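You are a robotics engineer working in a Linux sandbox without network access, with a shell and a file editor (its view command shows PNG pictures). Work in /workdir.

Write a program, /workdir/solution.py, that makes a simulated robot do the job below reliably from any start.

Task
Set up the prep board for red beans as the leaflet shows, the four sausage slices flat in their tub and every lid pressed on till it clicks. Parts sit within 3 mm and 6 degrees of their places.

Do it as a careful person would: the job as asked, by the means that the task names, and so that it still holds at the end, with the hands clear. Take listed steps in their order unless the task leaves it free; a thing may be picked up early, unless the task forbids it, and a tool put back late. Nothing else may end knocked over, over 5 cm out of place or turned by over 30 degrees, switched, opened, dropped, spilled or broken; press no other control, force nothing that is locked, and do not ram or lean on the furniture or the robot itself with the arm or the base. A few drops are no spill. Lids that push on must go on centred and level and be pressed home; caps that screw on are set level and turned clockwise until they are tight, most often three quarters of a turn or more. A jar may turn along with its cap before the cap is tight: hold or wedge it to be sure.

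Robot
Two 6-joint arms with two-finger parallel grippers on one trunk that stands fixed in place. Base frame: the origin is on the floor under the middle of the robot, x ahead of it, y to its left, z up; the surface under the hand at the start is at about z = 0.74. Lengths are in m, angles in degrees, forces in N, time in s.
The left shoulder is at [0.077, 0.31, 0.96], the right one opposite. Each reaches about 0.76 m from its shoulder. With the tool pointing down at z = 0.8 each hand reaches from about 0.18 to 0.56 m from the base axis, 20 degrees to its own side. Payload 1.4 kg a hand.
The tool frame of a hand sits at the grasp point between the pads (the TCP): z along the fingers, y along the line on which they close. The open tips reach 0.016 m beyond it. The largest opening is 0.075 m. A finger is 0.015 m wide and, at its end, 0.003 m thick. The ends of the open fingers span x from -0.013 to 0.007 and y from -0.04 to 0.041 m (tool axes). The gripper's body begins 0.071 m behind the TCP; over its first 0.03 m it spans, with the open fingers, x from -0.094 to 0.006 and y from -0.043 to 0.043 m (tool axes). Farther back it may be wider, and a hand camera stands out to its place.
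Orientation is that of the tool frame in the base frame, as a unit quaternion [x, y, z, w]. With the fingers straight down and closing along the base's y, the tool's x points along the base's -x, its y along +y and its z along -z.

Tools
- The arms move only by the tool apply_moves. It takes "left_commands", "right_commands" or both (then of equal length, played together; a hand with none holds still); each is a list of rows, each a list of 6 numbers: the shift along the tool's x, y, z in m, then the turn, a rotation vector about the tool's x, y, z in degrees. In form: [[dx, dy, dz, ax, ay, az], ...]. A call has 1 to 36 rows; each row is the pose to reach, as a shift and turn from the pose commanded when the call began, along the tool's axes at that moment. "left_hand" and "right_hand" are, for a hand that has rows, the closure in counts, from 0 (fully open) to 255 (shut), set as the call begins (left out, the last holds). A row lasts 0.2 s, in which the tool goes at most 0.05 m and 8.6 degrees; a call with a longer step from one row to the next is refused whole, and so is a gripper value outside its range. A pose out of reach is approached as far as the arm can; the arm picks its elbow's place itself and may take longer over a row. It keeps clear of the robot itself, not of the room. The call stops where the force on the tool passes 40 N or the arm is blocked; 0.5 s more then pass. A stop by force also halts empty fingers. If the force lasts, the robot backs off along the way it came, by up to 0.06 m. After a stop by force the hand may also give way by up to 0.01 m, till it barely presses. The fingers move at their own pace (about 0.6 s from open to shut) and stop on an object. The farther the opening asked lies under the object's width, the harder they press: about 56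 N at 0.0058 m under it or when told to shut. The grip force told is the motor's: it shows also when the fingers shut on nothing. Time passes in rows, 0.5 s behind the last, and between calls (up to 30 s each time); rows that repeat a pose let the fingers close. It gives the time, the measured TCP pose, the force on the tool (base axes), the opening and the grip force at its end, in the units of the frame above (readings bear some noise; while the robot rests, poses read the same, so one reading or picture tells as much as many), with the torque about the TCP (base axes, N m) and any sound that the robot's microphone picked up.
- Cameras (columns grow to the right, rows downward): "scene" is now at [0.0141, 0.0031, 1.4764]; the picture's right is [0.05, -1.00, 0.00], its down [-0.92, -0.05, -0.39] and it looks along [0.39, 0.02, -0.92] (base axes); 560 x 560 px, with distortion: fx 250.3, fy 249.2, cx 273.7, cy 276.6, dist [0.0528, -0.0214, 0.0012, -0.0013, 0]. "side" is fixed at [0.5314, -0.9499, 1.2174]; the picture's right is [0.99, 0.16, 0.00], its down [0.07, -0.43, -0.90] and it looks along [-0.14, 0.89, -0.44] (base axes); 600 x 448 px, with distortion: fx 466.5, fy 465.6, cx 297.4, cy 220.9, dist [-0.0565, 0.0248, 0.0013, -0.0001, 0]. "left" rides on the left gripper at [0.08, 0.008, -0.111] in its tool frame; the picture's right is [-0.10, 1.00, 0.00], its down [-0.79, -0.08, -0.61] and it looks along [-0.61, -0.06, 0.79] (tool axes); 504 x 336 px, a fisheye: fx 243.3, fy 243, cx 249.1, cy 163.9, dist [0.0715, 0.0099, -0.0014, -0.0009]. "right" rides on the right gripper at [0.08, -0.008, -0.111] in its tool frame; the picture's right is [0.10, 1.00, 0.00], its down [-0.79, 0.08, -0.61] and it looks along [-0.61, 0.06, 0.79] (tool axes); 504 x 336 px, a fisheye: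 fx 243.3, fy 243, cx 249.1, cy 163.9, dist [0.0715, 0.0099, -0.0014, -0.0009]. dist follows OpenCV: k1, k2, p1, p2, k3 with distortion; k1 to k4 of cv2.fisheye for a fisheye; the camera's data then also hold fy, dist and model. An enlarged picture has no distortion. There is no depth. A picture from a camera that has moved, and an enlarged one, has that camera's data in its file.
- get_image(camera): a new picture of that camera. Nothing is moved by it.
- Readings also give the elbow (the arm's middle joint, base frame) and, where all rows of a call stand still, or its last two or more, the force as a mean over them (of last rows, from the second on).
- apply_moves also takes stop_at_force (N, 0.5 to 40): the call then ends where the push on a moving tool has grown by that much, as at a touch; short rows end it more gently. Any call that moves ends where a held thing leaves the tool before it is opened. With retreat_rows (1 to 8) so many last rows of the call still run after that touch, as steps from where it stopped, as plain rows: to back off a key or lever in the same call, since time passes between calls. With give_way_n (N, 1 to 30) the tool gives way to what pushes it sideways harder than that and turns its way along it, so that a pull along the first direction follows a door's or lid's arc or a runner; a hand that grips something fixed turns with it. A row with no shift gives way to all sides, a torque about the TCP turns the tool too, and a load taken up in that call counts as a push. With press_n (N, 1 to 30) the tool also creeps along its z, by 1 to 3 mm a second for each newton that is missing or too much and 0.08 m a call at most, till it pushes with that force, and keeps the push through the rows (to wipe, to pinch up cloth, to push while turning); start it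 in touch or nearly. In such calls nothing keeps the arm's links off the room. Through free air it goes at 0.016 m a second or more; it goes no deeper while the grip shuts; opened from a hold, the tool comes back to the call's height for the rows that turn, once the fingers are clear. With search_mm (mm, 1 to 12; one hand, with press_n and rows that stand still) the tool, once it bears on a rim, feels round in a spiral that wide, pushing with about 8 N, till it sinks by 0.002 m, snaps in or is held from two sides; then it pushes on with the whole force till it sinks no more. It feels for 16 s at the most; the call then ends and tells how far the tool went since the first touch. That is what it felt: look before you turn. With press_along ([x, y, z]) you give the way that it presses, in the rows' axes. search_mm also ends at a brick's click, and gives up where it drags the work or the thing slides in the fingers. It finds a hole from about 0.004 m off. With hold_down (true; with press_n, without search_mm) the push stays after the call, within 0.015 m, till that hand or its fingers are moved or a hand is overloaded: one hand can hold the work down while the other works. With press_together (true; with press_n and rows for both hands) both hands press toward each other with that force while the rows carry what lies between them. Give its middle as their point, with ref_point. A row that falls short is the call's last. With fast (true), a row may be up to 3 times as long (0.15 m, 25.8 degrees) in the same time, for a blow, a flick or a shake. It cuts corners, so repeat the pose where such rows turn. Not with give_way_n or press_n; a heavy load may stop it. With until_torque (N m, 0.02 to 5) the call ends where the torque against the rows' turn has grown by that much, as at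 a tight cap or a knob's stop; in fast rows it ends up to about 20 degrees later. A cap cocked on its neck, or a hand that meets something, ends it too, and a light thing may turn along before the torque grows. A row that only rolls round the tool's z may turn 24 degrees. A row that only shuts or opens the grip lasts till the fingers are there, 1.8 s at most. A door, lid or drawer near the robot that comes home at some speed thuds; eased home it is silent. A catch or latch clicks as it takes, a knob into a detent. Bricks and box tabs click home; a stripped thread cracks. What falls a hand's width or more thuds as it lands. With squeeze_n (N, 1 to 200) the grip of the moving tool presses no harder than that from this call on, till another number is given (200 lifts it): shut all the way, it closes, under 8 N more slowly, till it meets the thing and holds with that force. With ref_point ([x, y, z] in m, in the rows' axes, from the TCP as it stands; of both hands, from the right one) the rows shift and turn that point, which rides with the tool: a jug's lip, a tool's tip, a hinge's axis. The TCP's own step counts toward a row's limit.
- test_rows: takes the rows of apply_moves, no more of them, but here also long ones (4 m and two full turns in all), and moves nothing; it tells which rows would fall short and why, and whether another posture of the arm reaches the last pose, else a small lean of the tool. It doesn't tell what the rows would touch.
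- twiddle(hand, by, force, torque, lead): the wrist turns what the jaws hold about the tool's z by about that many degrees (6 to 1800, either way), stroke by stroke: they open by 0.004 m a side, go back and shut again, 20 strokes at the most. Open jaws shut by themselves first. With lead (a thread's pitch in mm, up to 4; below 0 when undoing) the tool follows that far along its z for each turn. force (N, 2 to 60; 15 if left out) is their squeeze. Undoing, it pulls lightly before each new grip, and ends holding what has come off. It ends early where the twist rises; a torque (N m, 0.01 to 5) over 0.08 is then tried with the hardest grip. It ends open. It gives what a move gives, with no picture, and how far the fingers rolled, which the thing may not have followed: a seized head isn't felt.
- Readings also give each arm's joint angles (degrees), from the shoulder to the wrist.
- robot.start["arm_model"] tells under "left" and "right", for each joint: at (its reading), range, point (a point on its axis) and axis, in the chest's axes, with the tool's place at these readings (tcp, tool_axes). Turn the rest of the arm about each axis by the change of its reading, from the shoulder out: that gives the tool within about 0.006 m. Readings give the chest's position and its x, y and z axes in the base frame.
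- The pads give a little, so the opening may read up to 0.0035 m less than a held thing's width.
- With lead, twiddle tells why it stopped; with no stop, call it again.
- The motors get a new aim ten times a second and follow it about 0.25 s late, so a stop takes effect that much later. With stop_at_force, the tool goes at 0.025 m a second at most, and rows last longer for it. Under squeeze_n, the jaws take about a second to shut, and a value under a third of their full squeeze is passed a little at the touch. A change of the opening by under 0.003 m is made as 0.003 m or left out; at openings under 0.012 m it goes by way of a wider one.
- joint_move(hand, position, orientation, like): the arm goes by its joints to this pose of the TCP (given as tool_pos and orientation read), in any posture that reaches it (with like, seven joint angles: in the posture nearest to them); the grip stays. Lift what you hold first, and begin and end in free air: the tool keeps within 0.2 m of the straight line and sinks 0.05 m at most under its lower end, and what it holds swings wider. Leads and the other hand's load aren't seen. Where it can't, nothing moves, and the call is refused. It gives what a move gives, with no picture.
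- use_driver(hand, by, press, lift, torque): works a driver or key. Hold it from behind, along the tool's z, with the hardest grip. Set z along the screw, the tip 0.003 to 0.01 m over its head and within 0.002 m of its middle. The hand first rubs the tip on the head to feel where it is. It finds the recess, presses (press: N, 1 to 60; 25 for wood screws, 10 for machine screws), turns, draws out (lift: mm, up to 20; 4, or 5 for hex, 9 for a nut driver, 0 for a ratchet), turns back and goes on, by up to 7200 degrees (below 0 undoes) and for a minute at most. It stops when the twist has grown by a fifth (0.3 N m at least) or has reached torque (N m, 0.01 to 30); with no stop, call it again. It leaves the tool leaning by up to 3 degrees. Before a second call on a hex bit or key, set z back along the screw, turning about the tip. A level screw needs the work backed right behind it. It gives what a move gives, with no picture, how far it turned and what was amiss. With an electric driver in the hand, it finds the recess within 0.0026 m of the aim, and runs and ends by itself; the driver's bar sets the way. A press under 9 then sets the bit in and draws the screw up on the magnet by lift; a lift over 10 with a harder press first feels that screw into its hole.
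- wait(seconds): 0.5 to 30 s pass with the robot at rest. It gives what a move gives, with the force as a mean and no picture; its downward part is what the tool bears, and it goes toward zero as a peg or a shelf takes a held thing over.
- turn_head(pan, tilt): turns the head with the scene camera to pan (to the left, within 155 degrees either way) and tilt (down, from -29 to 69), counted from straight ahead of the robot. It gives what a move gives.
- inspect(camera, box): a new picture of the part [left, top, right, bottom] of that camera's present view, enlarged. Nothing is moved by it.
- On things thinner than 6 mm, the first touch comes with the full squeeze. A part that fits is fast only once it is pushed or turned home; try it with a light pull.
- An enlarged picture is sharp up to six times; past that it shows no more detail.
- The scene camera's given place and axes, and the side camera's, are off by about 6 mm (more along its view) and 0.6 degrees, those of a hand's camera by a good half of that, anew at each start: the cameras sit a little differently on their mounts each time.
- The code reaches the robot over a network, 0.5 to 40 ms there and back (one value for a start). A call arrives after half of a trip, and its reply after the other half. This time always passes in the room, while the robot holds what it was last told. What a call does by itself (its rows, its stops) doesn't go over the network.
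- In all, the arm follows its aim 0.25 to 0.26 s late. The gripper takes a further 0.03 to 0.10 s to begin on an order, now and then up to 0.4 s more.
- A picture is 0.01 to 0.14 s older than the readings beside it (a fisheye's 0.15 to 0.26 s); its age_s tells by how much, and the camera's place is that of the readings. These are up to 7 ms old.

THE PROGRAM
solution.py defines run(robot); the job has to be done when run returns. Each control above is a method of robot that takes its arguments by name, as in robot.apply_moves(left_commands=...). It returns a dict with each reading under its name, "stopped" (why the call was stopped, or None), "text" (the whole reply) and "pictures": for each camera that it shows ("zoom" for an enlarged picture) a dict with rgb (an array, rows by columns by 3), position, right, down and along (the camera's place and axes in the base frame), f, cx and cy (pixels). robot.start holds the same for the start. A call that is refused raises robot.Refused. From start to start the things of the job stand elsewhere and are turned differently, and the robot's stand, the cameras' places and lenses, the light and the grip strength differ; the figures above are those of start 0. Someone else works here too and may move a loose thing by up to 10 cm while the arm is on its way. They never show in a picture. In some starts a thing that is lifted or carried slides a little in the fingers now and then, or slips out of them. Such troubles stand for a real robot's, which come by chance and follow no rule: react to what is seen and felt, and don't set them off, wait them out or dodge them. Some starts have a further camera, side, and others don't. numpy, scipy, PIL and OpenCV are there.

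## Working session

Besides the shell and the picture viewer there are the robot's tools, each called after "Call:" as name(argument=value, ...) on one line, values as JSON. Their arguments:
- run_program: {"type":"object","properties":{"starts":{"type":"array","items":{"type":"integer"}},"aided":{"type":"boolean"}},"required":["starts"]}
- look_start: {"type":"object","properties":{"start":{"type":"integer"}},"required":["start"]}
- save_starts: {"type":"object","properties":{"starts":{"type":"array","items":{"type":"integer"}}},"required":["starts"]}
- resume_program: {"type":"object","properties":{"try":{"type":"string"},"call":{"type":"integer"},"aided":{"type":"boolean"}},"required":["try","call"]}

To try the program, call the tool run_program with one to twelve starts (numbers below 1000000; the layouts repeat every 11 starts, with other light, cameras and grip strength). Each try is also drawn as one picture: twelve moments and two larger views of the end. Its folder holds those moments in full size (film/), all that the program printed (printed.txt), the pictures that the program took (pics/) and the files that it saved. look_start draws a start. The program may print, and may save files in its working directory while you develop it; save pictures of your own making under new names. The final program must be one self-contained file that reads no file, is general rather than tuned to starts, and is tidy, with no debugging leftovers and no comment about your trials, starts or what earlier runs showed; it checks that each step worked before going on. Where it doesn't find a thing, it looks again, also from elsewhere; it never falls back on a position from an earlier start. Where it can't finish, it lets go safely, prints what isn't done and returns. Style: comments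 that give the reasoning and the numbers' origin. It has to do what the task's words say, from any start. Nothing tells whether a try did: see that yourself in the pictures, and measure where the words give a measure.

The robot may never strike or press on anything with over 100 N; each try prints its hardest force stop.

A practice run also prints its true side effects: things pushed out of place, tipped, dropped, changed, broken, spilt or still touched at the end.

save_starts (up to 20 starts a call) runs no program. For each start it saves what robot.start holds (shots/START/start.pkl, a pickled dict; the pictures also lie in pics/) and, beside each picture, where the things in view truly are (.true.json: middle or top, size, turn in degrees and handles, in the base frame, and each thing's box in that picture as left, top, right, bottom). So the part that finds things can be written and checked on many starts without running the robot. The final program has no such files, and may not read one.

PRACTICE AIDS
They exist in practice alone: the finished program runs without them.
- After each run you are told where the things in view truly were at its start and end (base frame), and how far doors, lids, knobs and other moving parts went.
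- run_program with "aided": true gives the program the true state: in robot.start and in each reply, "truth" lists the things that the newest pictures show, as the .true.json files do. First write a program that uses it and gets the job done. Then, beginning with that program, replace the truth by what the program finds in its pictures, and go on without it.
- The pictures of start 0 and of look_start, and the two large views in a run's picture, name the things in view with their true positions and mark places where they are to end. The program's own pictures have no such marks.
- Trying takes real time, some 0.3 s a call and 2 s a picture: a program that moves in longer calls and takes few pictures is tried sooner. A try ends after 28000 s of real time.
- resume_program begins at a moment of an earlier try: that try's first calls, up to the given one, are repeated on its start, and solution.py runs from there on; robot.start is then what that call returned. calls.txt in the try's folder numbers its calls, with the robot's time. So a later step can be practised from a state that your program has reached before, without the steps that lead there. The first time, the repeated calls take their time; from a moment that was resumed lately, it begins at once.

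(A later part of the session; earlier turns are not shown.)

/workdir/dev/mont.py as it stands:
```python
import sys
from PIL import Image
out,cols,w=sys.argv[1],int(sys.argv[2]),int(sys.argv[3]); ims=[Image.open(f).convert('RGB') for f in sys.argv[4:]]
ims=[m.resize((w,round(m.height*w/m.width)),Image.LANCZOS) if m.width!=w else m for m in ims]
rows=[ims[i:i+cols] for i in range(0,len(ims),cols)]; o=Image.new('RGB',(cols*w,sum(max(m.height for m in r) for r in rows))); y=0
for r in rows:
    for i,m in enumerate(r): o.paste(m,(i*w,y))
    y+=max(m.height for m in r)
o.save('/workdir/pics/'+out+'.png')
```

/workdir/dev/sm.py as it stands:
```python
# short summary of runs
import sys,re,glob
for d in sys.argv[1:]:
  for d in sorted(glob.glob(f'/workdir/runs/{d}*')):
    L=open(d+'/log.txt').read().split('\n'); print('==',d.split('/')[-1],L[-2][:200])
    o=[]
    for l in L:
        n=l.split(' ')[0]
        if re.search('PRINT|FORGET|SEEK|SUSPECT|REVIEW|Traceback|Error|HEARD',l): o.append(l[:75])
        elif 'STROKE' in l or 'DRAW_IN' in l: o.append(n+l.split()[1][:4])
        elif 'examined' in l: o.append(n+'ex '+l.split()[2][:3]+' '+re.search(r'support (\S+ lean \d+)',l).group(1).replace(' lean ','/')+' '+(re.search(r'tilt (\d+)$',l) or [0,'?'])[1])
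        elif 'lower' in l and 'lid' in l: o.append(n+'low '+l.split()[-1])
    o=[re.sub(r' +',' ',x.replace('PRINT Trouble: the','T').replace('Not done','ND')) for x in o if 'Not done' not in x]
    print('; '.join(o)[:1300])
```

Call:
run_program(starts=[11,16,40,41,42,43,45,46], aided=true)

```text
start 11: the program ran to its end; ended at 863 s after 471 calls; force stops 0; side effects: none; picture: runs/029_start11/film.png
truly, at the start (base frame, m): prep board middle [0.515, 0.129, 0.751], turned -91.0 degrees; celery tub middle [0.547, 0.467, 0.77], turned -88.0 degrees; pepper tub middle [0.704, 0.359, 0.77], turned -99.0 degrees; onion tub middle [0.661, 0.087, 0.77], turned 171.0 degrees; sausage tub middle [0.665, 0.484, 0.77], turned 124.0 degrees; cajun seasoning jar middle [0.539, 0.342, 0.768], turned 148.0 degrees; black pepper jar middle [0.362, 0.289, 0.768], turned -154.0 degrees; bouillon jar middle [0.407, 0.439, 0.768], turned 152.0 degrees; thyme jar middle [0.666, 0.206, 0.768], turned 4.0 degrees; thick sausage slice middle [0.356, -0.288, 0.746], turned 159.0 degrees; thick sausage slice middle [0.357, 0.043, 0.746], turned 145.0 degrees; thick sausage slice middle [0.657, -0.032, 0.746], turned -80.0 degrees; thick sausage slice middle [0.357, -0.211, 0.746], turned -132.0 degrees; tub lid middle [0.604, -0.127, 0.747], turned -92.0 degrees; tub lid middle [0.633, -0.434, 0.747], turned 105.0 degrees; tub lid middle [0.452, -0.359, 0.747], turned -108.0 degrees
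truly, at the end (base frame, m): prep board middle [0.515, 0.129, 0.751], turned -91.0 degrees; celery tub middle [0.56, 0.248, 0.778], turned -63.0 degrees; pepper tub middle [0.558, 0.169, 0.778], turned -128.0 degrees; onion tub middle [0.556, 0.089, 0.778], turned 138.0 degrees; sausage tub middle [0.554, 0.009, 0.778], turned 68.0 degrees; cajun seasoning jar middle [0.482, 0.25, 0.776], turned 156.0 degrees; black pepper jar middle [0.479, 0.171, 0.776], turned -149.0 degrees; bouillon jar middle [0.478, 0.09, 0.776], turned 114.0 degrees; thyme jar middle [0.476, 0.011, 0.776], turned -32.0 degrees; thick sausage slice middle [0.558, 0.01, 0.771], turned -112.0 degrees; thick sausage slice middle [0.555, 0.01, 0.783], turned 135.0 degrees; thick sausage slice middle [0.554, 0.008, 0.758], turned -62.0 degrees; thick sausage slice middle [0.556, 0.009, 0.796], turned -103.0 degrees; tub lid middle [0.56, 0.248, 0.807], turned 139.0 degrees; tub lid middle [0.558, 0.169, 0.807], turned 147.0 degrees; tub lid middle [0.556, 0.089, 0.807], turned -6.0 degrees

start 16: the program ran to its end; ended at 969 s after 513 calls; force stops 0; side effects: none; picture: runs/029_start16/film.png
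truly, at the start (base frame, m): prep board middle [0.453, 0.022, 0.751], turned 37.0 degrees; celery tub middle [0.663, 0.318, 0.77], turned 38.0 degrees; pepper tub middle [0.561, 0.249, 0.77], turned -141.0 degrees; onion tub middle [0.538, 0.357, 0.77], turned -160.0 degrees; sausage tub middle [0.472, 0.273, 0.77], turned -167.0 degrees; cajun seasoning jar middle [0.398, 0.339, 0.768], turned 22.0 degrees; black pepper jar middle [0.446, 0.475, 0.768], turned 69.0 degrees; bouillon jar middle [0.742, 0.253, 0.768], turned 134.0 degrees; thyme jar middle [0.368, 0.256, 0.768], turned -134.0 degrees; thick sausage slice middle [0.613, -0.198, 0.746], turned 172.0 degrees; thick sausage slice middle [0.519, -0.42, 0.746], turned -109.0 degrees; thick sausage slice middle [0.51, -0.263, 0.751], turned 134.0 degrees; thick sausage slice middle [0.299, -0.291, 0.746], turned 102.0 degrees; tub lid middle [0.692, -0.366, 0.747], turned -21.0 degrees; tub lid middle [0.528, -0.546, 0.747], turned 9.0 degrees; tub lid middle [0.419, -0.481, 0.747], turned 50.0 degrees
truly, at the end (base frame, m): prep board middle [0.453, 0.022, 0.751], turned 37.0 degrees; celery tub middle [0.33, -0.015, 0.778], turned -14.0 degrees; pepper tub middle [0.395, 0.032, 0.778], turned 115.0 degrees; onion tub middle [0.459, 0.079, 0.778], turned -146.0 degrees; sausage tub middle [0.523, 0.128, 0.778], turned -164.0 degrees; cajun seasoning jar middle [0.377, -0.077, 0.776], turned -35.0 degrees; black pepper jar middle [0.441, -0.03, 0.776], turned 42.0 degrees; bouillon jar middle [0.505, 0.017, 0.776], turned 134.0 degrees; thyme jar middle [0.57, 0.066, 0.776], turned -141.0 degrees; thick sausage slice middle [0.523, 0.128, 0.758], turned -55.0 degrees; thick sausage slice middle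 [0.523, 0.128, 0.771], turned 38.0 degrees; thick sausage slice middle [0.523, 0.126, 0.783], turned -118.0 degrees; thick sausage slice middle [0.523, 0.127, 0.796], turned -144.0 degrees; tub lid middle [0.33, -0.015, 0.807], turned 20.0 degrees; tub lid middle [0.395, 0.032, 0.807], turned 71.0 degrees; tub lid middle [0.459, 0.079, 0.807], turned 120.0 degrees

start 40: the program ran to its end; ended at 1135 s after 625 calls; force stops 0; side effects: none; picture: runs/029_start40/film.png
truly, at the start (base frame, m): prep board middle [0.438, 0.044, 0.751], turned -172.0 degrees; celery tub middle [0.696, 0.233, 0.77], turned -139.0 degrees; pepper tub middle [0.4, 0.33, 0.77], turned 59.0 degrees; onion tub middle [0.563, -0.146, 0.77], turned 4.0 degrees; sausage tub middle [0.634, 0.423, 0.77], turned -8.0 degrees; cajun seasoning jar middle [0.382, 0.194, 0.768], turned 164.0 degrees; black pepper jar middle [0.615, 0.208, 0.768], turned 22.0 degrees; bouillon jar middle [0.565, 0.351, 0.768], turned 18.0 degrees; thyme jar middle [0.531, 0.21, 0.768], turned -24.0 degrees; thick sausage slice middle [0.523, -0.488, 0.746], turned 78.0 degrees; thick sausage slice middle [0.29, -0.276, 0.746], turned -121.0 degrees; thick sausage slice middle [0.442, -0.305, 0.75], turned -135.0 degrees; thick sausage slice middle [0.431, -0.125, 0.746], turned 170.0 degrees; tub lid middle [0.644, -0.267, 0.747], turned -14.0 degrees; tub lid middle [0.751, -0.373, 0.747], turned -35.0 degrees; tub lid middle [0.387, -0.481, 0.747], turned 43.0 degrees
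truly, at the end (base frame, m): prep board middle [0.438, 0.044, 0.751], turned -172.0 degrees; celery tub middle [0.563, 0.019, 0.778], turned -160.0 degrees; pepper tub middle [0.484, 0.009, 0.778], turned 50.0 degrees; onion tub middle [0.404, -0.002, 0.778], turned 12.0 degrees; sausage tub middle [0.324, -0.014, 0.778], turned -77.0 degrees; cajun seasoning jar middle [0.552, 0.095, 0.776], turned -171.0 degrees; black pepper jar middle [0.473, 0.086, 0.776], turned -36.0 degrees; bouillon jar middle [0.602, 0.381, 0.758], turned -50.0 degrees; thyme jar middle [0.314, 0.065, 0.776], turned -86.0 degrees; thick sausage slice middle [0.323, -0.015, 0.758], turned 129.0 degrees; thick sausage slice middle [0.324, -0.015, 0.771], turned -158.0 degrees; thick sausage slice middle [0.325, -0.014, 0.796], turned -95.0 degrees; thick sausage slice middle [0.325, -0.013, 0.783], turned -176.0 degrees; tub lid middle [0.563, 0.019, 0.807], turned 15.0 degrees; tub lid middle [0.484, 0.009, 0.807], turned 7.0 degrees; tub lid middle [0.404, -0.002, 0.807], turned 83.0 degrees

start 41: the program ran to its end; ended at 915 s after 510 calls; force stops 0; side effects: none; picture: runs/029_start41/film.png
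truly, at the start (base frame, m): prep board middle [0.448, 0.09, 0.751], turned 175.0 degrees; celery tub middle [0.784, 0.444, 0.77], turned -166.0 degrees; pepper tub middle [0.677, 0.241, 0.77], turned 61.0 degrees; onion tub middle [0.392, 0.373, 0.77], turned 46.0 degrees; sausage tub middle [0.458, 0.511, 0.77], turned -140.0 degrees; cajun seasoning jar middle [0.643, 0.602, 0.768], turned 180.0 degrees; black pepper jar middle [0.468, 0.242, 0.768], turned 80.0 degrees; bouillon jar middle [0.396, 0.593, 0.768], turned -67.0 degrees; thyme jar middle [0.667, 0.096, 0.768], turned -63.0 degrees; thick sausage slice middle [0.562, -0.411, 0.746], turned 172.0 degrees; thick sausage slice middle [0.536, -0.166, 0.75], turned 131.0 degrees; thick sausage slice middle [0.667, 0.026, 0.746], turned 44.0 degrees; thick sausage slice middle [0.417, -0.253, 0.746], turned 114.0 degrees; tub lid middle [0.707, -0.073, 0.747], turned 36.0 degrees; tub lid middle [0.687, -0.379, 0.747], turned -133.0 degrees; tub lid middle [0.531, -0.308, 0.747], turned 60.0 degrees
truly, at the end (base frame, m): prep board middle [0.448, 0.09, 0.751], turned 175.0 degrees; celery tub middle [0.565, 0.037, 0.778], turned 150.0 degrees; pepper tub middle [0.484, 0.045, 0.778], turned 45.0 degrees; onion tub middle [0.404, 0.052, 0.778], turned 27.0 degrees; sausage tub middle [0.325, 0.059, 0.778], turned -82.0 degrees; cajun seasoning jar middle [0.571, 0.116, 0.776], turned 101.0 degrees; black pepper jar middle [0.491, 0.123, 0.776], turned 75.0 degrees; bouillon jar middle [0.412, 0.13, 0.776], turned -54.0 degrees; thyme jar middle [0.333, 0.137, 0.776], turned -116.0 degrees; thick sausage slice middle [0.324, 0.059, 0.783], turned -121.0 degrees; thick sausage slice middle [0.326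, 0.058, 0.796], turned 170.0 degrees; thick sausage slice middle [0.325, 0.059, 0.771], turned 21.0 degrees; thick sausage slice middle [0.324, 0.059, 0.758], turned 151.0 degrees; tub lid middle [0.565, 0.037, 0.807], turned 54.0 degrees; tub lid middle [0.484, 0.045, 0.807], turned -116.0 degrees; tub lid middle [0.404, 0.052, 0.807], turned 66.0 degrees

start 42: the program ran to its end; ended at 984 s after 548 calls; force stops 0; side effects: none; picture: runs/029_start42/film.png
truly, at the start (base frame, m): prep board middle [0.514, -0.135, 0.751], turned -94.0 degrees; celery tub middle [0.582, 0.08, 0.77], turned 179.0 degrees; pepper tub middle [0.521, 0.341, 0.77], turned -35.0 degrees; onion tub middle [0.353, 0.129, 0.77], turned -142.0 degrees; sausage tub middle [0.469, 0.117, 0.77], turned 102.0 degrees; cajun seasoning jar middle [0.32, 0.236, 0.768], turned 97.0 degrees; black pepper jar middle [0.558, 0.16, 0.768], turned -146.0 degrees; bouillon jar middle [0.667, 0.222, 0.768], turned -5.0 degrees; thyme jar middle [0.508, 0.254, 0.768], turned -37.0 degrees; thick sausage slice middle [0.747, -0.425, 0.746], turned -60.0 degrees; thick sausage slice middle [0.332, -0.344, 0.746], turned 25.0 degrees; thick sausage slice middle [0.435, -0.531, 0.746], turned 90.0 degrees; thick sausage slice middle [0.358, -0.003, 0.746], turned -89.0 degrees; tub lid middle [0.611, -0.369, 0.747], turned -88.0 degrees; tub lid middle [0.497, -0.652, 0.747], turned 45.0 degrees; tub lid middle [0.608, -0.65, 0.747], turned 83.0 degrees
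truly, at the end (base frame, m): prep board middle [0.514, -0.135, 0.751], turned -94.0 degrees; celery tub middle [0.565, -0.019, 0.778], turned -172.0 degrees; pepper tub middle [0.559, -0.099, 0.778], turned -49.0 degrees; onion tub middle [0.554, -0.178, 0.778], turned -153.0 degrees; sausage tub middle [0.549, -0.258, 0.778], turned 95.0 degrees; cajun seasoning jar middle [0.486, -0.013, 0.776], turned 143.0 degrees; black pepper jar middle [0.48, -0.093, 0.776], turned -144.0 degrees; bouillon jar middle [0.475, -0.172, 0.776], turned -66.0 degrees; thyme jar middle [0.47, -0.253, 0.776], turned -143.0 degrees; thick sausage slice middle [0.552, -0.259, 0.796], turned -59.0 degrees; thick sausage slice middle [0.549, -0.258, 0.783], turned 62.0 degrees; thick sausage slice middle [0.549, -0.259, 0.758], turned 110.0 degrees; thick sausage slice middle [0.546, -0.257, 0.771], turned -154.0 degrees; tub lid middle [0.565, -0.019, 0.807], turned -21.0 degrees; tub lid middle [0.559, -0.099, 0.807], turned 136.0 degrees; tub lid middle [0.554, -0.178, 0.807], turned 170.0 degrees

start 43: the program ran to its end; ended at 20 s after 26 calls; force stops 0; side effects: none; picture: runs/029_start43/film.png
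truly, at the start (base frame, m): prep board middle [0.509, 0.085, 0.751], turned -88.0 degrees; celery tub middle [0.7, 0.426, 0.77], turned 104.0 degrees; pepper tub middle [0.361, 0.311, 0.77], turned -113.0 degrees; onion tub middle [0.65, 0.196, 0.77], turned -100.0 degrees; sausage tub middle [0.593, 0.529, 0.77], turned -93.0 degrees; cajun seasoning jar middle [0.726, 0.521, 0.768], turned -44.0 degrees; black pepper jar middle [0.499, 0.333, 0.768], turned 87.0 degrees; bouillon jar middle [0.606, 0.375, 0.768], turned -6.0 degrees; thyme jar middle [0.494, 0.497, 0.768], turned 91.0 degrees; thick sausage slice middle [0.496, -0.301, 0.746], turned 7.0 degrees; thick sausage slice middle [0.366, 0.076, 0.746], turned -150.0 degrees; thick sausage slice middle [0.419, -0.144, 0.746], turned -47.0 degrees; thick sausage slice middle [0.294, 0.109, 0.746], turned -83.0 degrees; tub lid middle [0.657, -0.123, 0.747], turned 29.0 degrees; tub lid middle [0.642, -0.389, 0.747], turned -145.0 degrees; tub lid middle [0.38, -0.378, 0.747], turned -17.0 degrees
truly, at the end (base frame, m): prep board middle [0.509, 0.085, 0.751], turned -88.0 degrees; celery tub middle [0.7, 0.426, 0.77], turned 104.0 degrees; pepper tub middle [0.361, 0.311, 0.77], turned -113.0 degrees; onion tub middle [0.65, 0.196, 0.77], turned -100.0 degrees; sausage tub middle [0.593, 0.529, 0.77], turned -93.0 degrees; cajun seasoning jar middle [0.726, 0.521, 0.768], turned -44.0 degrees; black pepper jar middle [0.499, 0.333, 0.768], turned 87.0 degrees; bouillon jar middle [0.606, 0.375, 0.768], turned -6.0 degrees; thyme jar middle [0.494, 0.497, 0.768], turned 91.0 degrees; thick sausage slice middle [0.496, -0.301, 0.746], turned 7.0 degrees; thick sausage slice middle [0.366, 0.076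, 0.746], turned -150.0 degrees; thick sausage slice middle [0.419, -0.144, 0.746], turned -47.0 degrees; thick sausage slice middle [0.294, 0.109, 0.746], turned -83.0 degrees; tub lid middle [0.657, -0.123, 0.747], turned 29.0 degrees; tub lid middle [0.642, -0.389, 0.747], turned -145.0 degrees; tub lid middle [0.38, -0.378, 0.747], turned -17.0 degrees
CRASH Trouble('the prep board is not to be seen')

start 45: the program ran to its end; ended at 1337 s after 739 calls; force stops 0; side effects: pb slice broken; picture: runs/029_start45/film.png
truly, at the start (base frame, m): prep board middle [0.567, 0.129, 0.751], turned -90.0 degrees; celery tub middle [0.423, 0.383, 0.77], turned 139.0 degrees; pepper tub middle [0.387, 0.503, 0.77], turned 14.0 degrees; onion tub middle [0.686, 0.367, 0.77], turned -16.0 degrees; sausage tub middle [0.373, 0.243, 0.77], turned 48.0 degrees; cajun seasoning jar middle [0.47, 0.537, 0.768], turned 66.0 degrees; black pepper jar middle [0.503, 0.392, 0.768], turned 152.0 degrees; bouillon jar middle [0.5, 0.46, 0.768], turned -15.0 degrees; thyme jar middle [0.688, 0.041, 0.768], turned -123.0 degrees; thick sausage slice middle [0.337, 0.139, 0.746], turned 9.0 degrees; thick sausage slice middle [0.694, 0.161, 0.746], turned 26.0 degrees; thick sausage slice middle [0.356, -0.111, 0.746], turned 60.0 degrees; thick sausage slice middle [0.429, -0.405, 0.746], turned 142.0 degrees; tub lid middle [0.675, -0.1, 0.747], turned 106.0 degrees; tub lid middle [0.685, -0.248, 0.747], turned -145.0 degrees; tub lid middle [0.791, -0.362, 0.747], turned 68.0 degrees
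truly, at the end (base frame, m): prep board middle [0.567, 0.129, 0.751], turned -90.0 degrees; celery tub middle [0.609, 0.249, 0.778], turned 121.0 degrees; pepper tub middle [0.61, 0.169, 0.778], turned -51.0 degrees; onion tub middle [0.61, 0.089, 0.778], turned -83.0 degrees; sausage tub middle [0.61, 0.01, 0.778], turned 70.0 degrees; cajun seasoning jar middle [0.531, 0.25, 0.776], turned 49.0 degrees; black pepper jar middle [0.53, 0.17, 0.776], turned 135.0 degrees; bouillon jar middle [0.531, 0.09, 0.776], turned -69.0 degrees; thyme jar middle [0.531, 0.01, 0.776], turned -143.0 degrees; thick sausage slice middle [0.608, 0.01, 0.771], turned 50.0 degrees; thick sausage slice middle [0.437, -0.021, 0.746], turned 11.0 degrees; thick sausage slice middle [0.61, 0.011, 0.783], turned 26.0 degrees; thick sausage slice middle [0.612, 0.01, 0.758], turned 147.0 degrees; tub lid middle [0.609, 0.249, 0.807], turned -174.0 degrees; tub lid middle [0.61, 0.169, 0.807], turned -90.0 degrees; tub lid middle [0.61, 0.089, 0.807], turned 116.0 degrees

start 46: the program ran to its end; ended at 839 s after 490 calls; force stops 0; side effects: none; picture: runs/029_start46/film.png
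truly, at the start (base frame, m): prep board middle [0.431, -0.012, 0.751], turned -176.0 degrees; celery tub middle [0.343, 0.364, 0.77], turned 56.0 degrees; pepper tub middle [0.366, 0.14, 0.77], turned -16.0 degrees; onion tub middle [0.707, 0.389, 0.77], turned -75.0 degrees; sausage tub middle [0.49, 0.407, 0.77], turned -149.0 degrees; cajun seasoning jar middle [0.476, 0.198, 0.768], turned -157.0 degrees; black pepper jar middle [0.76, 0.238, 0.768], turned -154.0 degrees; bouillon jar middle [0.668, 0.069, 0.768], turned -45.0 degrees; thyme jar middle [0.639, 0.278, 0.768], turned -116.0 degrees; thick sausage slice middle [0.516, -0.517, 0.746], turned 40.0 degrees; thick sausage slice middle [0.664, -0.119, 0.746], turned 72.0 degrees; thick sausage slice middle [0.617, -0.29, 0.746], turned 154.0 degrees; thick sausage slice middle [0.304, -0.309, 0.746], turned 83.0 degrees; tub lid middle [0.563, -0.445, 0.747], turned 89.0 degrees; tub lid middle [0.735, -0.446, 0.747], turned -49.0 degrees; tub lid middle [0.393, -0.471, 0.747], turned 68.0 degrees
truly, at the end (base frame, m): prep board middle [0.431, -0.012, 0.751], turned -176.0 degrees; celery tub middle [0.554, -0.045, 0.778], turned -41.0 degrees; pepper tub middle [0.474, -0.05, 0.778], turned -60.0 degrees; onion tub middle [0.393, -0.057, 0.778], turned -129.0 degrees; sausage tub middle [0.314, -0.061, 0.778], turned -168.0 degrees; cajun seasoning jar middle [0.548, 0.033, 0.776], turned 157.0 degrees; black pepper jar middle [0.457, 0.022, 0.778], turned 142.0 degrees; bouillon jar middle [0.389, 0.021, 0.776], turned -65.0 degrees; thyme jar middle [0.309, 0.017, 0.776], turned -173.0 degrees; thick sausage slice middle [0.314, -0.062, 0.796], turned 107.0 degrees; thick sausage slice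 middle [0.314, -0.064, 0.771], turned 109.0 degrees; thick sausage slice middle [0.314, -0.063, 0.783], turned -173.0 degrees; thick sausage slice middle [0.315, -0.062, 0.758], turned 68.0 degrees; tub lid middle [0.554, -0.045, 0.807], turned 142.0 degrees; tub lid middle [0.474, -0.05, 0.807], turned -6.0 degrees; tub lid middle [0.393, -0.057, 0.807], turned 101.0 degrees
```

```bash
cd /workdir/dev; python3 sm.py 029
```

```text
== 029_start11 [471] END []
[201]ex sau 0.63/0 0; [221]low -0.2; [225]ex red 0.49/0 0; [246] held white lid 0.62 SUSPECT [-0.8, -0.2, 1.2, 0.0, -5.1, 0.0] chang; [250]low -1.7; [271]low 0.6; [275]ex whi 0.66/1 0; [299]low -1.8; [323]low -0.0; [327]ex gre 0.6/1 0; [349]low -1.6; [369]low 0.6; [373]ex yel 0.59/1 0
== 029_start16 [513] END []
[230] T sausage slice is not where it was.; [236] REVIEW doubts ['sausage slice']; [236] FORGET sausage slice [ 0.3078 -0.2854 0.74 ] False; [276]ex sau 0.77/0 0; [302]low -0.8; [307]ex red 0.7/2 0; [333]low -1.6; [338]ex whi 0.73/2 0; [364]low -0.6; [368]ex gre 0.51/1 0; [392]low -1.1; [396]ex yel 0.54/1 0
== 029_start40 [625] END ['yellow jar']
[27]DRAW; [32]STRO; [196]ex sau 0.66/0 0; [216]low -1.4; [220]ex yel 0.53/0 0; [246]low -0.8; [250]ex gre 0.39/1 0; [277]low 4.1; [281]ex whi 0.67/4 9; [293] T white lid has not clicked.; [301]ex whi 0.7/9 9; [304]STRO; [310]ex whi 0.74/2 0; [316]STRO; [344]low 0.5; [348]ex red 0.41/12 0; [350]STRO; [356]ex red 0.41/1 0; [358]STRO; [424] T left hand stopped in row 6 (left hand): the held t; [437] T yellow jar is not where it was.; [449] T yellow jar is not where it was.; [461] T yellow jar is not where it was.; [473] T yellow jar is not where it was.; [485] T yellow jar is not where it was.; [497] T yellow jar is not where it was.; [509] T yellow jar is not where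 it was.; [521] T yellow jar is not where it was.; [533] T yellow jar is not where it was.; [545] T yellow jar is not where it was.; [557] T yellow jar is not where it was.; [569] T yellow jar is not where it was.; [581] T yellow jar is not where it was.; [593] T yellow jar is not where it was.
== 029_start41 [510] END []
[63] held sausage slice 0.07 SUSPECT [-3.8, 0.2, -1.1, -0.1, -0.4, 0.1] c; [154] REVIEW doubts ['orange jar']; [154] FORGET orange jar [0.6347 0.6075 0.74 ] False; [243]ex sau 0.91/0 0; [248] REVIEW doubts ['green lid', 'white lid']; [248] FORGET green lid [ 0.6751 -0.3777 0.74 ] False; [248] FORGET white lid [ 0.5198 -0.3099 0.74 ] False; [268]low 1.9; [272]ex yel 0.63/11 13; [276]STRO; [282]ex yel 0.55/10 12; [284]STRO; [290]ex yel 0.58/10 12; [293]STRO; [303] T yellow lid has not clicked.; [309] REVIEW doubts ['white plate', 'red lid']; [309] FORGET white plate [ 0.5451 -0.1367 0.74 ] False; [309] FORGET red lid [ 0.7354 -0.2613 0.74 ] False; [311]ex yel 0.62/12 12; [314]STRO; [342]low 0.0; [347]ex gre 0.49/1 0; [373]low 1.9; [377]ex whi 0.63/2 0; [404]low 0.7; [408]ex red 0.42/2 0
== 029_start42 [548] END []
[27]DRAW; [32]STRO; [41]DRAW; [45]STRO; [54]DRAW; [58]STRO; [67]DRAW; [71]STRO; [80]DRAW; [84]STRO; [290]ex sau 0.78/0 0; [313]low 0.3; [317]ex yel 0.6/0 0; [343]low -1.9; [347]ex gre 0.53/1 0; [366] held white lid 0.61 SUSPECT [0.7, -0.1, -2.8, 0.1, 0.2, -0.1] chang; [373]low -0.6; [377]ex whi 0.59/1 0; [402]low 1.6; [406]ex red 0.53/10 0; [409]STRO; [415]ex red 0.53/10 0; [417]STRO; [423]ex red 0.63/1 0; [425]STRO
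== 029_start43 [26] END ['yellow tub', 'green tub', 'white tub', 'red tub', 'orange jar', 'black jar', 'yellow jar', 'brown jar', 'yellow lid', 'green lid', 'white lid', 'red lid', 'sausage slice', 'sausage slice', 
[26] Traceback (most recent call last):
== 029_start45 [739] END ['sausage slice']
[27]DRAW; [32]STRO; [150] T sausage slice is not where it was.; [156] REVIEW doubts ['sausage slice']; [156] FORGET sausage slice [ 0.4374 -0.4062 0.74 ] False; [210] T fingers did not close on the sausage slice.; [226] T fingers did not close on the sausage slice.; [241] T fingers did not close on the sausage slice.; [256] T fingers did not close on the sausage slice.; [271] T fingers did not close on the sausage slice.; [287] T fingers did not close on the sausage slice.; [302] T fingers did not close on the sausage slice.; [317] T fingers did not close on the sausage slice.; [332] T fingers did not close on the sausage slice.; [349] T fingers did not close on the sausage slice.; [364] T fingers did not close on the sausage slice.; [379] T fingers did not close on the sausage slice.; [394] T fingers did not close on the sausage slice.; [409] T fingers did not close on the sausage slice.; [424] T fingers did not close on the sausage slice.; [492] held red lid 0.6 SUSPECT [1.1, 0.4, -2.3, 0.0, 0.4, -0.0] change [0; [500]low 1.0; [504]ex red 0.47/0 0; [528]low -0.9; [533]ex whi 0.66/1 0; [556]low -0.5; [582]low 1.0; [586]ex gre 0.49/1 0; [610]low -0.9; [630]low -0.7; [634]ex yel 0.65/1 0
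== 029_start46 [490] END ['black jar']
[27]DRAW; [32]STRO; [210]ex sau 0.78/0 0; [230]low 1.6; [234]ex yel 0.55/0 0; [266]low -0.5; [270]ex gre 0.47/2 0; [289] held white lid 0.61 SUSPECT [0.5, -0.3, 1.1, -0.0, -5.0, -0.0] chan; [296]low -1.4; [300]ex whi 0.61/3 0; [330]low -0.1; [334]ex red 0.42/1 0; [432] REVIEW doubts ['black jar']; [434]ex bla 0.15/0 61; [434] FORGET black jar [0.4701 0.0239 0.748 ] True; [434] SEEK black jar; [473] Tre is no way to bring the black jar to its place.; [478] Tre is no way to bring the black jar to its place.; [482] Tre is no way to bring the black jar to its place.; [486] Tre is no way to bring the black jar to its place.
```

```bash
cd /workdir/runs; sed -n '/^\[19[5-9]\] TAKE\|^\[20[0-3]\] TAKE/,/^\[228\]/p' 029_start45/log.txt | cut -c1-215 | head -48; echo; grep -n 'black jar\|black pepper' 029_start46/log.txt | cut -c1-200 | head -30
```

```text
[199] TAKE sausage slice left tilt 38 bite 2 rel 30 at [ 0.4401 -0.0001  0.74  ] r=0.484 cost 0.9
[200]   l send n=5 t=365.7 {'pace': 0.035, 'lag': 0.022, 'rest': 0} op=None z=0.8495 err=[2.4, -1.0, 0.6, -0.1, -0.1, 0.1] F=[-1.6, 0.4, -0.4] w=0.0464 g=0.0 
[201]   l send n=6 t=368.4 {'pace': 0.035, 'lag': 0.022, 'rest': 5} op=0.0556 z=0.8482 err=[1.3, -0.2, -0.8, 0.2, 0.2, -0.3] F=[1.1, -1.1, -0.4] w=0.0554 g=0.1 
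[202]   view (0.93, 1041) corr [-0.1, 0.6, -1.2, -0.1, -0.0, -0.1] {'sausage slice': 0.88}
[202]    target sausage slice | est-true [-0.4, -0.4, -0.0] tilt 0
[203]   l send n=1 t=371.2 {'pace': 0.01, 'lag': 0.022, 'rest': 3} op=None z=0.7817 err=[-0.2, 0.9, 0.7, -0.1, 0.2, -0.3] F=[-0.0, 0.4, 0.7] w=0.0554 g=0.1 
[204]   view (0.9, 461) corr [0.9, 0.1, 0.7, 0.1, 0.0, -0.0] {'sausage slice': 0.93}
[204]    target sausage slice | est-true [0.1, 0.1, -0.0] tilt 0
[205]   l send n=1 t=372.6 {'pace': 0.01, 'lag': 0.022} op=None z=0.7747 err=[-0.5, 0.0, 0.8, -0.0, 0.2, -0.4] F=[0.2, 0.3, 0.3] w=0.0554 g=0.1 
[206]   l send n=1 t=374.1 {'pace': 0.005, 'lag': 0.022, 'stop_at_force': 8} op=None z=0.7621 err=[0.3, -0.8, 0.7, -0.0, 0.2, -0.4] F=[-0.3, 0.4, 0.8] w=0.0554 g=0.0 
[207]   l send n=0 t=377.8 {'rest': 7, 'squeeze_n': 4} op=0 z=0.7610 err=[1.1, -1.1, -0.4, -0.2, 0.0, -0.1] F=[-0.2, 0.1, 0.1] w=0.0319 g=13.6 
[208]   l send n=0 t=379.4  op=None z=0.7610 err=[1.3, -0.8, -0.4, -0.2, 0.0, -0.1] F=[0.3, 0.2, 0.2] w=0.0297 g=7.8 
[209]   l send n=0 t=380.4  op=None z=0.7610 err=[1.3, -0.8, -0.4, -0.2, 0.0, -0.1] F=[-0.1, -0.2, 0.2] w=0.0297 g=7.7 
[210]   l send n=0 t=381.9 {'rest': 4} op=0.0556 z=0.7610 err=[1.3, -0.7, -0.4, -0.2, 0.0, -0.1] F=[0.1, -0.0, -0.0] w=0.0556 g=0.2 
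[210] PRINT Trouble: the fingers did not close on the sausage slice.
[211]   l send n=5 t=383.6 {'pace': 0.035, 'lag': 0.022, 'rest': 0} op=None z=0.8470 err=[1.7, -1.8, -2.1, 0.1, 0.1, -0.1] F=[0.0, 0.4, -1.5] w=0.0556 g=0.1 
[212]   l send n=17 t=388.5 {'pace': 0.035, 'lag': 0.022, 'rest': 5} op=None z=1.3108 err=[0.2, 3.2, 0.8, -0.3, 0.1, 0.3] F=[-0.8, 0.2, -1.4] w=0.0556 g=0.1 
[216] SURVEY 17 missing []
[216] TAKE sausage slice left tilt 42 bite 2 rel 20 at [ 0.4394 -0.0024  0.74  ] r=0.485 cost 1.0
[217]   l send n=17 t=397.4 {'pace': 0.035, 'lag': 0.022, 'rest': 5} op=0.0556 z=0.8481 err=[2.8, 1.0, -0.6, -0.1, -0.0, -0.2] F=[-1.3, 0.9, 0.0] w=0.0556 g=0.0 
[218]   view (0.9, 951) corr [-0.6, -0.8, -0.4, -0.1, -0.1, -0.1] {'sausage slice': 0.56}
[218]    target sausage slice | est-true [0.4, 2.0, -0.0] tilt 0
[219]   l send n=1 t=400.2 {'pace': 0.01, 'lag': 0.022, 'rest': 3} op=None z=0.7823 err=[1.4, 1.4, 1.7, 0.0, 0.1, 0.1] F=[-0.3, 0.1, 0.7] w=0.0556 g=0.0 
[220]   view (0.82, 350) corr [-0.3, -1.3, 0.2, 0.0, 0.1, -0.2] {'sausage slice': 0.42}
[220]    target sausage slice | est-true [0.5, 1.5, -0.0] tilt 0
[221]   l send n=1 t=401.6 {'pace': 0.01, 'lag': 0.022} op=None z=0.7740 err=[1.4, 0.5, 0.3, -0.1, 0.1, -0.0] F=[-0.1, -0.1, 0.8] w=0.0556 g=0.1 
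[222]   l send n=1 t=403.2 {'pace': 0.005, 'lag': 0.022, 'stop_at_force': 8} op=None z=0.7624 err=[1.1, 1.4, 1.3, -0.1, 0.1, -0.0] F=[-0.7, 0.5, 0.6] w=0.0556 g=0.0 
[223]   l send n=1 t=404.3 {'pace': 0.005, 'lag': 0.022, 'stop_at_force': 8} op=None z=0.7620 err=[0.3, 0.4, 1.0, 0.0, 0.2, -0.1] F=[-0.6, 0.5, 1.1] w=0.0556 g=0.0 
[224]   l send n=0 t=407.8 {'rest': 7, 'squeeze_n': 4} op=0 z=0.7620 err=[1.1, 0.2, 0.9, -0.1, 0.1, -0.1] F=[-0.5, 0.4, 0.9] w=0.0305 g=6.0 
[225]   l send n=0 t=408.7  op=None z=0.7620 err=[1.1, 0.2, 0.9, -0.1, 0.1, -0.1] F=[-0.6, 0.3, 1.6] w=0.0305 g=6.0 
[226]   l send n=0 t=410.2 {'rest': 4} op=0.0556 z=0.7619 err=[1.2, 0.2, 0.8, -0.1, 0.1, -0.1] F=[-0.4, 0.3, 0.8] w=0.0554 g=0.0 
[226] PRINT Trouble: the fingers did not close on the sausage slice.
[227]   l send n=5 t=412.0 {'pace': 0.035, 'lag': 0.022, 'rest': 0} op=None z=0.8485 err=[3.2, -2.4, -0.1, -0.0, -0.0, 0.0] F=[0.1, -1.1, -1.6] w=0.0554 g=0.2 
[228]   l send n=17 t=416.9 {'pace': 0.035, 'lag': 0.022, 'rest': 5} op=None z=1.3120 err=[0.6, 2.3, 2.0, -0.4, -0.4, 0.5] F=[-0.4, 0.1, -1.2] w=0.0554 g=0.0 

226:[169]   view (0.84, 309) corr [-0.8, -3.1, 0.1, 0.2, -0.4, 0.0] {'black jar': 0.48, 'sausage slice': 0.93}
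503:[367] TAKE black jar left tilt 61 bite 3 rel 10 at [0.7641 0.2429 0.74  ] r=0.706 cost 2.7
507:[370]   view (0.95, 41) corr [-0.4, 0.5, -0.5, 0.0, 0.1, 0.0] {'black jar': 0.95}
508:[370]    target black jar | est-true [6.1, 3.8, -0.0] tilt 0
510:[372]   view (0.76, 58) corr [0.2, -0.1, 0.0, -0.1, -0.1, 0.0] {'black jar': 0.76}
511:[372]    target black jar | est-true [5.1, 3.5, -0.0] tilt 0
517:[377]    TRUE new place black pepper jar [0.764, 0.236, 0.872] tilt 2 nearest old [0.76, 0.238, 0.768]
519:[378]    TRUE new place black pepper jar [0.464, 0.027, 0.857] tilt 1 nearest old [0.764, 0.236, 0.872]
522:[379]   held black jar 0.92  change [-1.4, -0.5, -1.5, -0.0, -0.1, 0.0] lean 1.3 foot [0.4649 0.0229 0.829 ] | est-true [1.0, -0.8, -0.0] tilt 1
523:[380]    TRUE new place black pepper jar [0.466, 0.026, 0.799] tilt 1 nearest old [0.464, 0.027, 0.857]
526:[381]   held black jar 0.88  change [0.2, 0.2, -0.8, 0.0, -0.4, -0.1] lean 0.7 foot [0.4664 0.0226 0.771 ] | est-true [-0.1, -0.1, 0.0] tilt 1
530:[384]   lower black jar left 0.1
533:[386]    TRUE new place black pepper jar [0.469, 0.027, 0.776] tilt 0 nearest old [0.466, 0.026, 0.799]
549:[397]    TRUE new place black pepper jar [0.457, 0.022, 0.778] tilt 61 nearest old [0.469, 0.027, 0.776]
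552:[398]   view (0.78, 432) corr [0.8, -1.2, -0.1, -0.0, 0.1, -0.2] {'black jar': 0.14}
556:[400]   view (0.75, 326) corr [-0.0, -1.4, -0.2, -0.1, -0.1, 0.0] {'black jar': 0.16}
582:[417]   view (0.76, 473) corr [1.5, -1.0, -1.2, -0.4, -0.1, -0.1] {'black jar': 0.18}
599:[432]   REVIEW doubts ['black jar']
601:[434]   view (0.62, 207) corr [0.9, -0.5, -0.5, 0.1, 0.0, 0.1] {'black jar': 0.15, 'green lid': 0.48}
602:[434]   examined black jar right tilt 18 bite 0 rel 0 at [0.4702 0.0234 0.748 ] r=0.522 cost 0.4 support 0.15 lean 0 | est-true [11.1, 5.0, -2.0] tilt 61
603:[434] FORGET black jar [0.4701 0.0239 0.748 ] True
604:[434] SURVEY 16 missing ['black jar']
605:[434] SEEK black jar
607:[439] SURVEY 16 missing ['black jar']
642:[473] PRINT Trouble: there is no way to bring the black jar to its place.
645:[478] PRINT Trouble: there is no way to bring the black jar to its place.
647:[482] PRINT Trouble: there is no way to bring the black jar to its place.
649:[486] PRINT Trouble: there is no way to bring the black jar to its place.
651:[490] PRINT Not done: the black jar is not in its place.
652:[490] END ['black jar']
```

```bash
cd /workdir/runs; sed -n '/^\[42[0-9]\]/p' 029_start40/log.txt | cut -c1-330; ls 029_start43/pics | head -8; ls 029_start45/v02[01]*
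```

```text
[420]   l send n=1 t=795.9 {'pace': 0.01, 'lag': 0.022} op=None z=0.8186 err=[0.0, -0.9, 0.4, -0.3, -0.0, -0.1] F=[-0.3, 0.0, 1.0] w=0.054 g=0.0 
[421]   l send n=1 t=798.1 {'pace': 0.005, 'lag': 0.022, 'stop_at_force': 8} op=None z=0.7941 err=[-0.1, -0.8, 0.9, -0.3, -0.0, -0.1] F=[-0.1, -0.0, 0.9] w=0.054 g=0.0 
[422]   l send n=0 t=801.4 {'rest': 7, 'squeeze_n': 15} op=0 z=0.7927 err=[0.5, -0.5, -0.4, 0.1, -0.1, 0.1] F=[-0.2, -0.1, 0.7] w=0.0351 g=10.8 
[423]   l send n=0 t=802.4  op=None z=0.7927 err=[0.5, -0.5, -0.4, 0.1, -0.1, 0.1] F=[0.0, 0.1, 1.2] w=0.0351 g=10.8 
[423] SEAT left tilt 18 bite 1 rel -40 at [0.3962 0.067  0.748 ] r=0.409 cost 0.8
[424]    TRUE new place bouillon jar [0.602, 0.381, 0.758] tilt 90 nearest old [0.565, 0.351, 0.768]
[424] PRINT Trouble: the left hand stopped in row 6 (left hand): the held thing left the tool.
[425]   l send n=0 t=805.9  op=None z=0.8823 err=[0.0, -0.1, -0.3, 0.0, 0.0, 0.0] F=[0.0, -0.1, -0.0] w=0.0005 g=0.0 
[426]   l send n=14 t=810.3 {'pace': 0.035, 'lag': 0.022, 'rest': 5} op=None z=1.3100 err=[0.3, 0.9, 0.0, 0.2, 0.1, 0.1] F=[-0.0, 0.2, -0.9] w=0.0005 g=0.1 
000_left.json
000_left.png
000_right.json
000_right.png
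000_scene.json
000_scene.png
000_side.json
000_side.png
029_start45/v0202.jpg
029_start45/v0204.jpg
029_start45/v0218.jpg
```

```bash
cd /workdir/runs; sed -n '524,551p' 029_start46/log.txt | cut -c1-215; echo; grep -h -A1 "squeeze_n': 4}" 029_*/log.txt 023_*/log.txt | grep -o 'w=.*' | paste - - | sort | awk '{printf "%s/%s>%s/%s  ", substr($1,3),substr($2,3),substr($3,3),substr($4,3)}'; cd ../dev; python3 mont.py m 3 500 ../runs/029_start45/v0204.jpg ../runs/029_start45/v0220.jpg ../runs/029_start46/v0398.jpg $(ls ../runs/029_start43/pics/*.png | sed -n 5,7p)
```

```text
[380]   l send n=1 t=669.8 {'pace': 0.01, 'lag': 0.022, 'rest': 3} op=None z=0.8162 err=[-0.8, 0.5, -1.8, 0.3, 1.1, 0.6] F=[-0.2, -0.2, 0.1] w=0.0355 g=14.4 
[381]   view (0.74, 284) corr [-0.6, -1.9, 0.3, -0.1, -0.1, -0.0] {}
[381]   held black jar 0.88  change [0.2, 0.2, -0.8, 0.0, -0.4, -0.1] lean 0.7 foot [0.4664 0.0226 0.771 ] | est-true [-0.1, -0.1, 0.0] tilt 1
[382]   l send n=1 t=671.5 {'pace': 0.003, 'lag': 0.022} op=None z=0.8100 err=[-0.8, 0.5, -1.8, 0.1, 0.9, 0.3] F=[-0.4, 0.1, -0.2] w=0.0355 g=14.4 
[383]   l send n=1 t=672.6 {'pace': 0.003, 'lag': 0.022} op=None z=0.8112 err=[0.5, -0.2, -0.6, 0.0, 0.8, 0.3] F=[-1.1, 0.2, 0.0] w=0.0355 g=14.6 
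[384]   l send n=1 t=675.0 {'pace': 0.003, 'lag': 0.022, 'stop_at_force': 8} op=None z=0.7940 err=[1.0, -0.6, 1.6, -0.2, 0.5, 0.3] F=[-0.7, -0.0, 1.3] w=0.0355 g=14.2 
[384]   lower black jar left 0.1
[385]   l send n=0 t=676.5 {'rest': 4} op=0.045 z=0.7939 err=[1.1, -1.5, 1.5, -0.1, 0.4, 0.5] F=[-0.5, 0.2, 0.9] w=0.0454 g=0.0 
[385] TAKE yellow jar left tilt 46 bite 2 rel 0 at [0.6696 0.0667 0.74  ] r=0.653 cost 1.3
[386]    TRUE new place black pepper jar [0.469, 0.027, 0.776] tilt 0 nearest old [0.466, 0.026, 0.799]
[386]   l send n=5 t=679.5 {'pace': 0.035, 'lag': 0.022, 'rest': 0} op=None z=0.8601 err=[1.6, -2.1, -0.0, 0.0, -0.0, -0.3] F=[0.1, 0.2, -1.6] w=0.0454 g=0.1 
[387]   l send n=7 t=682.5 {'pace': 0.035, 'lag': 0.022, 'rest': 5} op=0.05399999999999999 z=0.8463 err=[0.2, -0.2, -1.8, 0.2, 0.9, 0.0] F=[2.3, -0.6, 0.2] w=0.0546 g=0.0 
[388]   view (0.88, 125) corr [0.1, -0.0, -0.4, 0.2, 0.1, 0.1] {'yellow jar': 0.88}
[388]    target yellow jar | est-true [1.5, 0.4, -0.0] tilt 0
[389]   l send n=1 t=684.4 {'pace': 0.01, 'lag': 0.022, 'rest': 3} op=None z=0.8276 err=[1.5, -1.7, 3.4, 0.2, 0.3, 0.1] F=[-0.4, 0.2, 0.7] w=0.0546 g=0.0 
[390]   view (0.89, 71) corr [0.3, 0.1, 0.6, -0.0, -0.0, -0.0] {'yellow jar': 0.88}
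[390]    target yellow jar | est-true [1.1, 0.2, -0.0] tilt 0
[391]   l send n=1 t=685.8 {'pace': 0.01, 'lag': 0.022} op=None z=0.8206 err=[1.8, -0.9, 3.4, 0.2, 0.4, 0.1] F=[-0.0, 0.0, 0.6] w=0.0546 g=0.1 
[392]   l send n=1 t=686.9 {'pace': 0.01, 'lag': 0.022} op=None z=0.8165 err=[0.6, -0.1, -0.7, 0.3, 0.6, 0.1] F=[1.2, -0.5, 0.3] w=0.0546 g=0.0 
[393]   l send n=1 t=688.8 {'pace': 0.005, 'lag': 0.022, 'stop_at_force': 8} op=None z=0.7916 err=[-0.2, -0.0, -0.6, 0.3, 0.6, 0.1] F=[-1.8, 1.1, 0.7] w=0.0546 g=0.0 
[394]   l send n=0 t=692.1 {'rest': 7, 'squeeze_n': 15} op=0 z=0.7912 err=[1.2, -0.5, -1.0, -0.0, 0.2, 0.0] F=[-1.4, 0.6, -0.0] w=0.0355 g=11.6 
[395]   l send n=0 t=693.0  op=None z=0.7912 err=[1.2, -0.5, -1.0, -0.0, 0.2, 0.0] F=[-1.6, 0.6, -0.2] w=0.0355 g=11.9 
[395] SEAT left tilt 46 bite 2 rel 0 at [0.3894 0.0177 0.748 ] r=0.434 cost 2.5
[396]    TRUE new place bouillon jar [0.671, 0.067, 0.867] tilt 1 nearest old [0.668, 0.069, 0.768]
[396]   l send n=5 t=694.9 {'pace': 0.035, 'lag': 0.022, 'rest': 0} op=None z=0.8770 err=[-1.7, 0.8, -6.1, 0.4, 0.9, 0.2] F=[-2.3, 1.1, -0.6] w=0.0355 g=12.2 
[397]    TRUE new place black pepper jar [0.457, 0.022, 0.778] tilt 61 nearest old [0.469, 0.027, 0.776]
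[397]    TRUE new place bouillon jar [0.385, 0.021, 0.856] tilt 3 nearest old [0.671, 0.067, 0.867]
[397]   l send n=9 t=698.2 {'pace': 0.035, 'lag': 0.022, 'rest': 5} op=None z=0.8780 err=[-2.9, 1.4, -5.1, 0.6, 1.0, 0.0] F=[0.4, -0.2, -1.3] w=0.0355 g=12.1 

0.0286/8.0>0.0286/8.7  0.0289/7.1>0.0289/7.7  0.0289/7.8>0.0289/6.6  0.0292/8.1>0.0292/7.7  0.0294/7.2>0.0294/7.1  0.0294/8.0>0.0294/7.7  0.0305/5.8>0.0305/6.0  0.0305/6.0>0.0305/6.0  0.0311/4.1>0.0311/4.2  0.0316/2.7>0.0316/2.1  0.0316/3.0>0.0316/2.9  0.0316/5.1>0.0316/5.2  0.0316/5.2>0.0316/4.3  0.0319/13.6>0.0297/7.8  0.0319/3.7>0.0319/4.3  0.0329/7.0>0.0329/7.4  0.0336/4.7>0.0336/4.1  0.0339/6.7>0.0339/6.6  0.0339/7.8>0.0339/7.5  0.034/6.7>0.034/6.3  0.034/7.7>0.034/6.7  0.0344/7.7>0.0344/7.5  0.0345/6.6>0.0345/6.9  0.0346/6.6>0.0344/6.1  0.0346/6.9>0.0346/7.0  0.0346/7.5>0.0346/7.1  0.0346/7.9>0.0346/7.6  0.0347/7.5>0.0347/8.1  0.0347/8.1>0.0347/8.4  0.0349/6.3>0.0349/5.7  0.0349/6.4>0.0349/6.7  0.0349/6.4>0.0349/6.9  0.035/5.7>0.035/5.6  0.035/5.9>0.035/6.0  0.0351/5.0>0.0351/5.5  0.0351/5.8>0.0351/5.6  0.0351/6.3>0.0351/6.1  0.0353/4.8>0.0353/5.0  0.0353/5.3>0.0353/5.5  0.0353/5.5>0.0353/4.6  0.0353/5.6>0.0353/5.9  0.0353/6.7>0.0353/6.0  0.0354/3.7>0.0354/4.3  0.0354/4.5>0.0354/5.2  0.0354/4.8>0.0354/5.2  0.0354/4.9>0.0354/4.2  0.0354/5.6>0.0354/5.8  0.0354/6.0>0.0354/5.9  0.0355/5.3>0.0355/5.5  0.0356/4.0>0.0356/3.3  0.0356/4.4>0.0356/3.5  0.0356/4.6>0.0356/4.3  0.0357/3.1>0.0357/3.3  0.0357/4.1>0.0357/4.8  0.0357/4.5>0.0357/4.5  0.0357/4.5>0.0357/4.5  0.0357/5.4>0.0357/5.5  0.0358/4.7>0.0358/4.5  0.0359/4.6>0.0359/4.2  0.0361/3.4>0.0361/2.9  0.0365/2.8>0.0365/2.3  
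```

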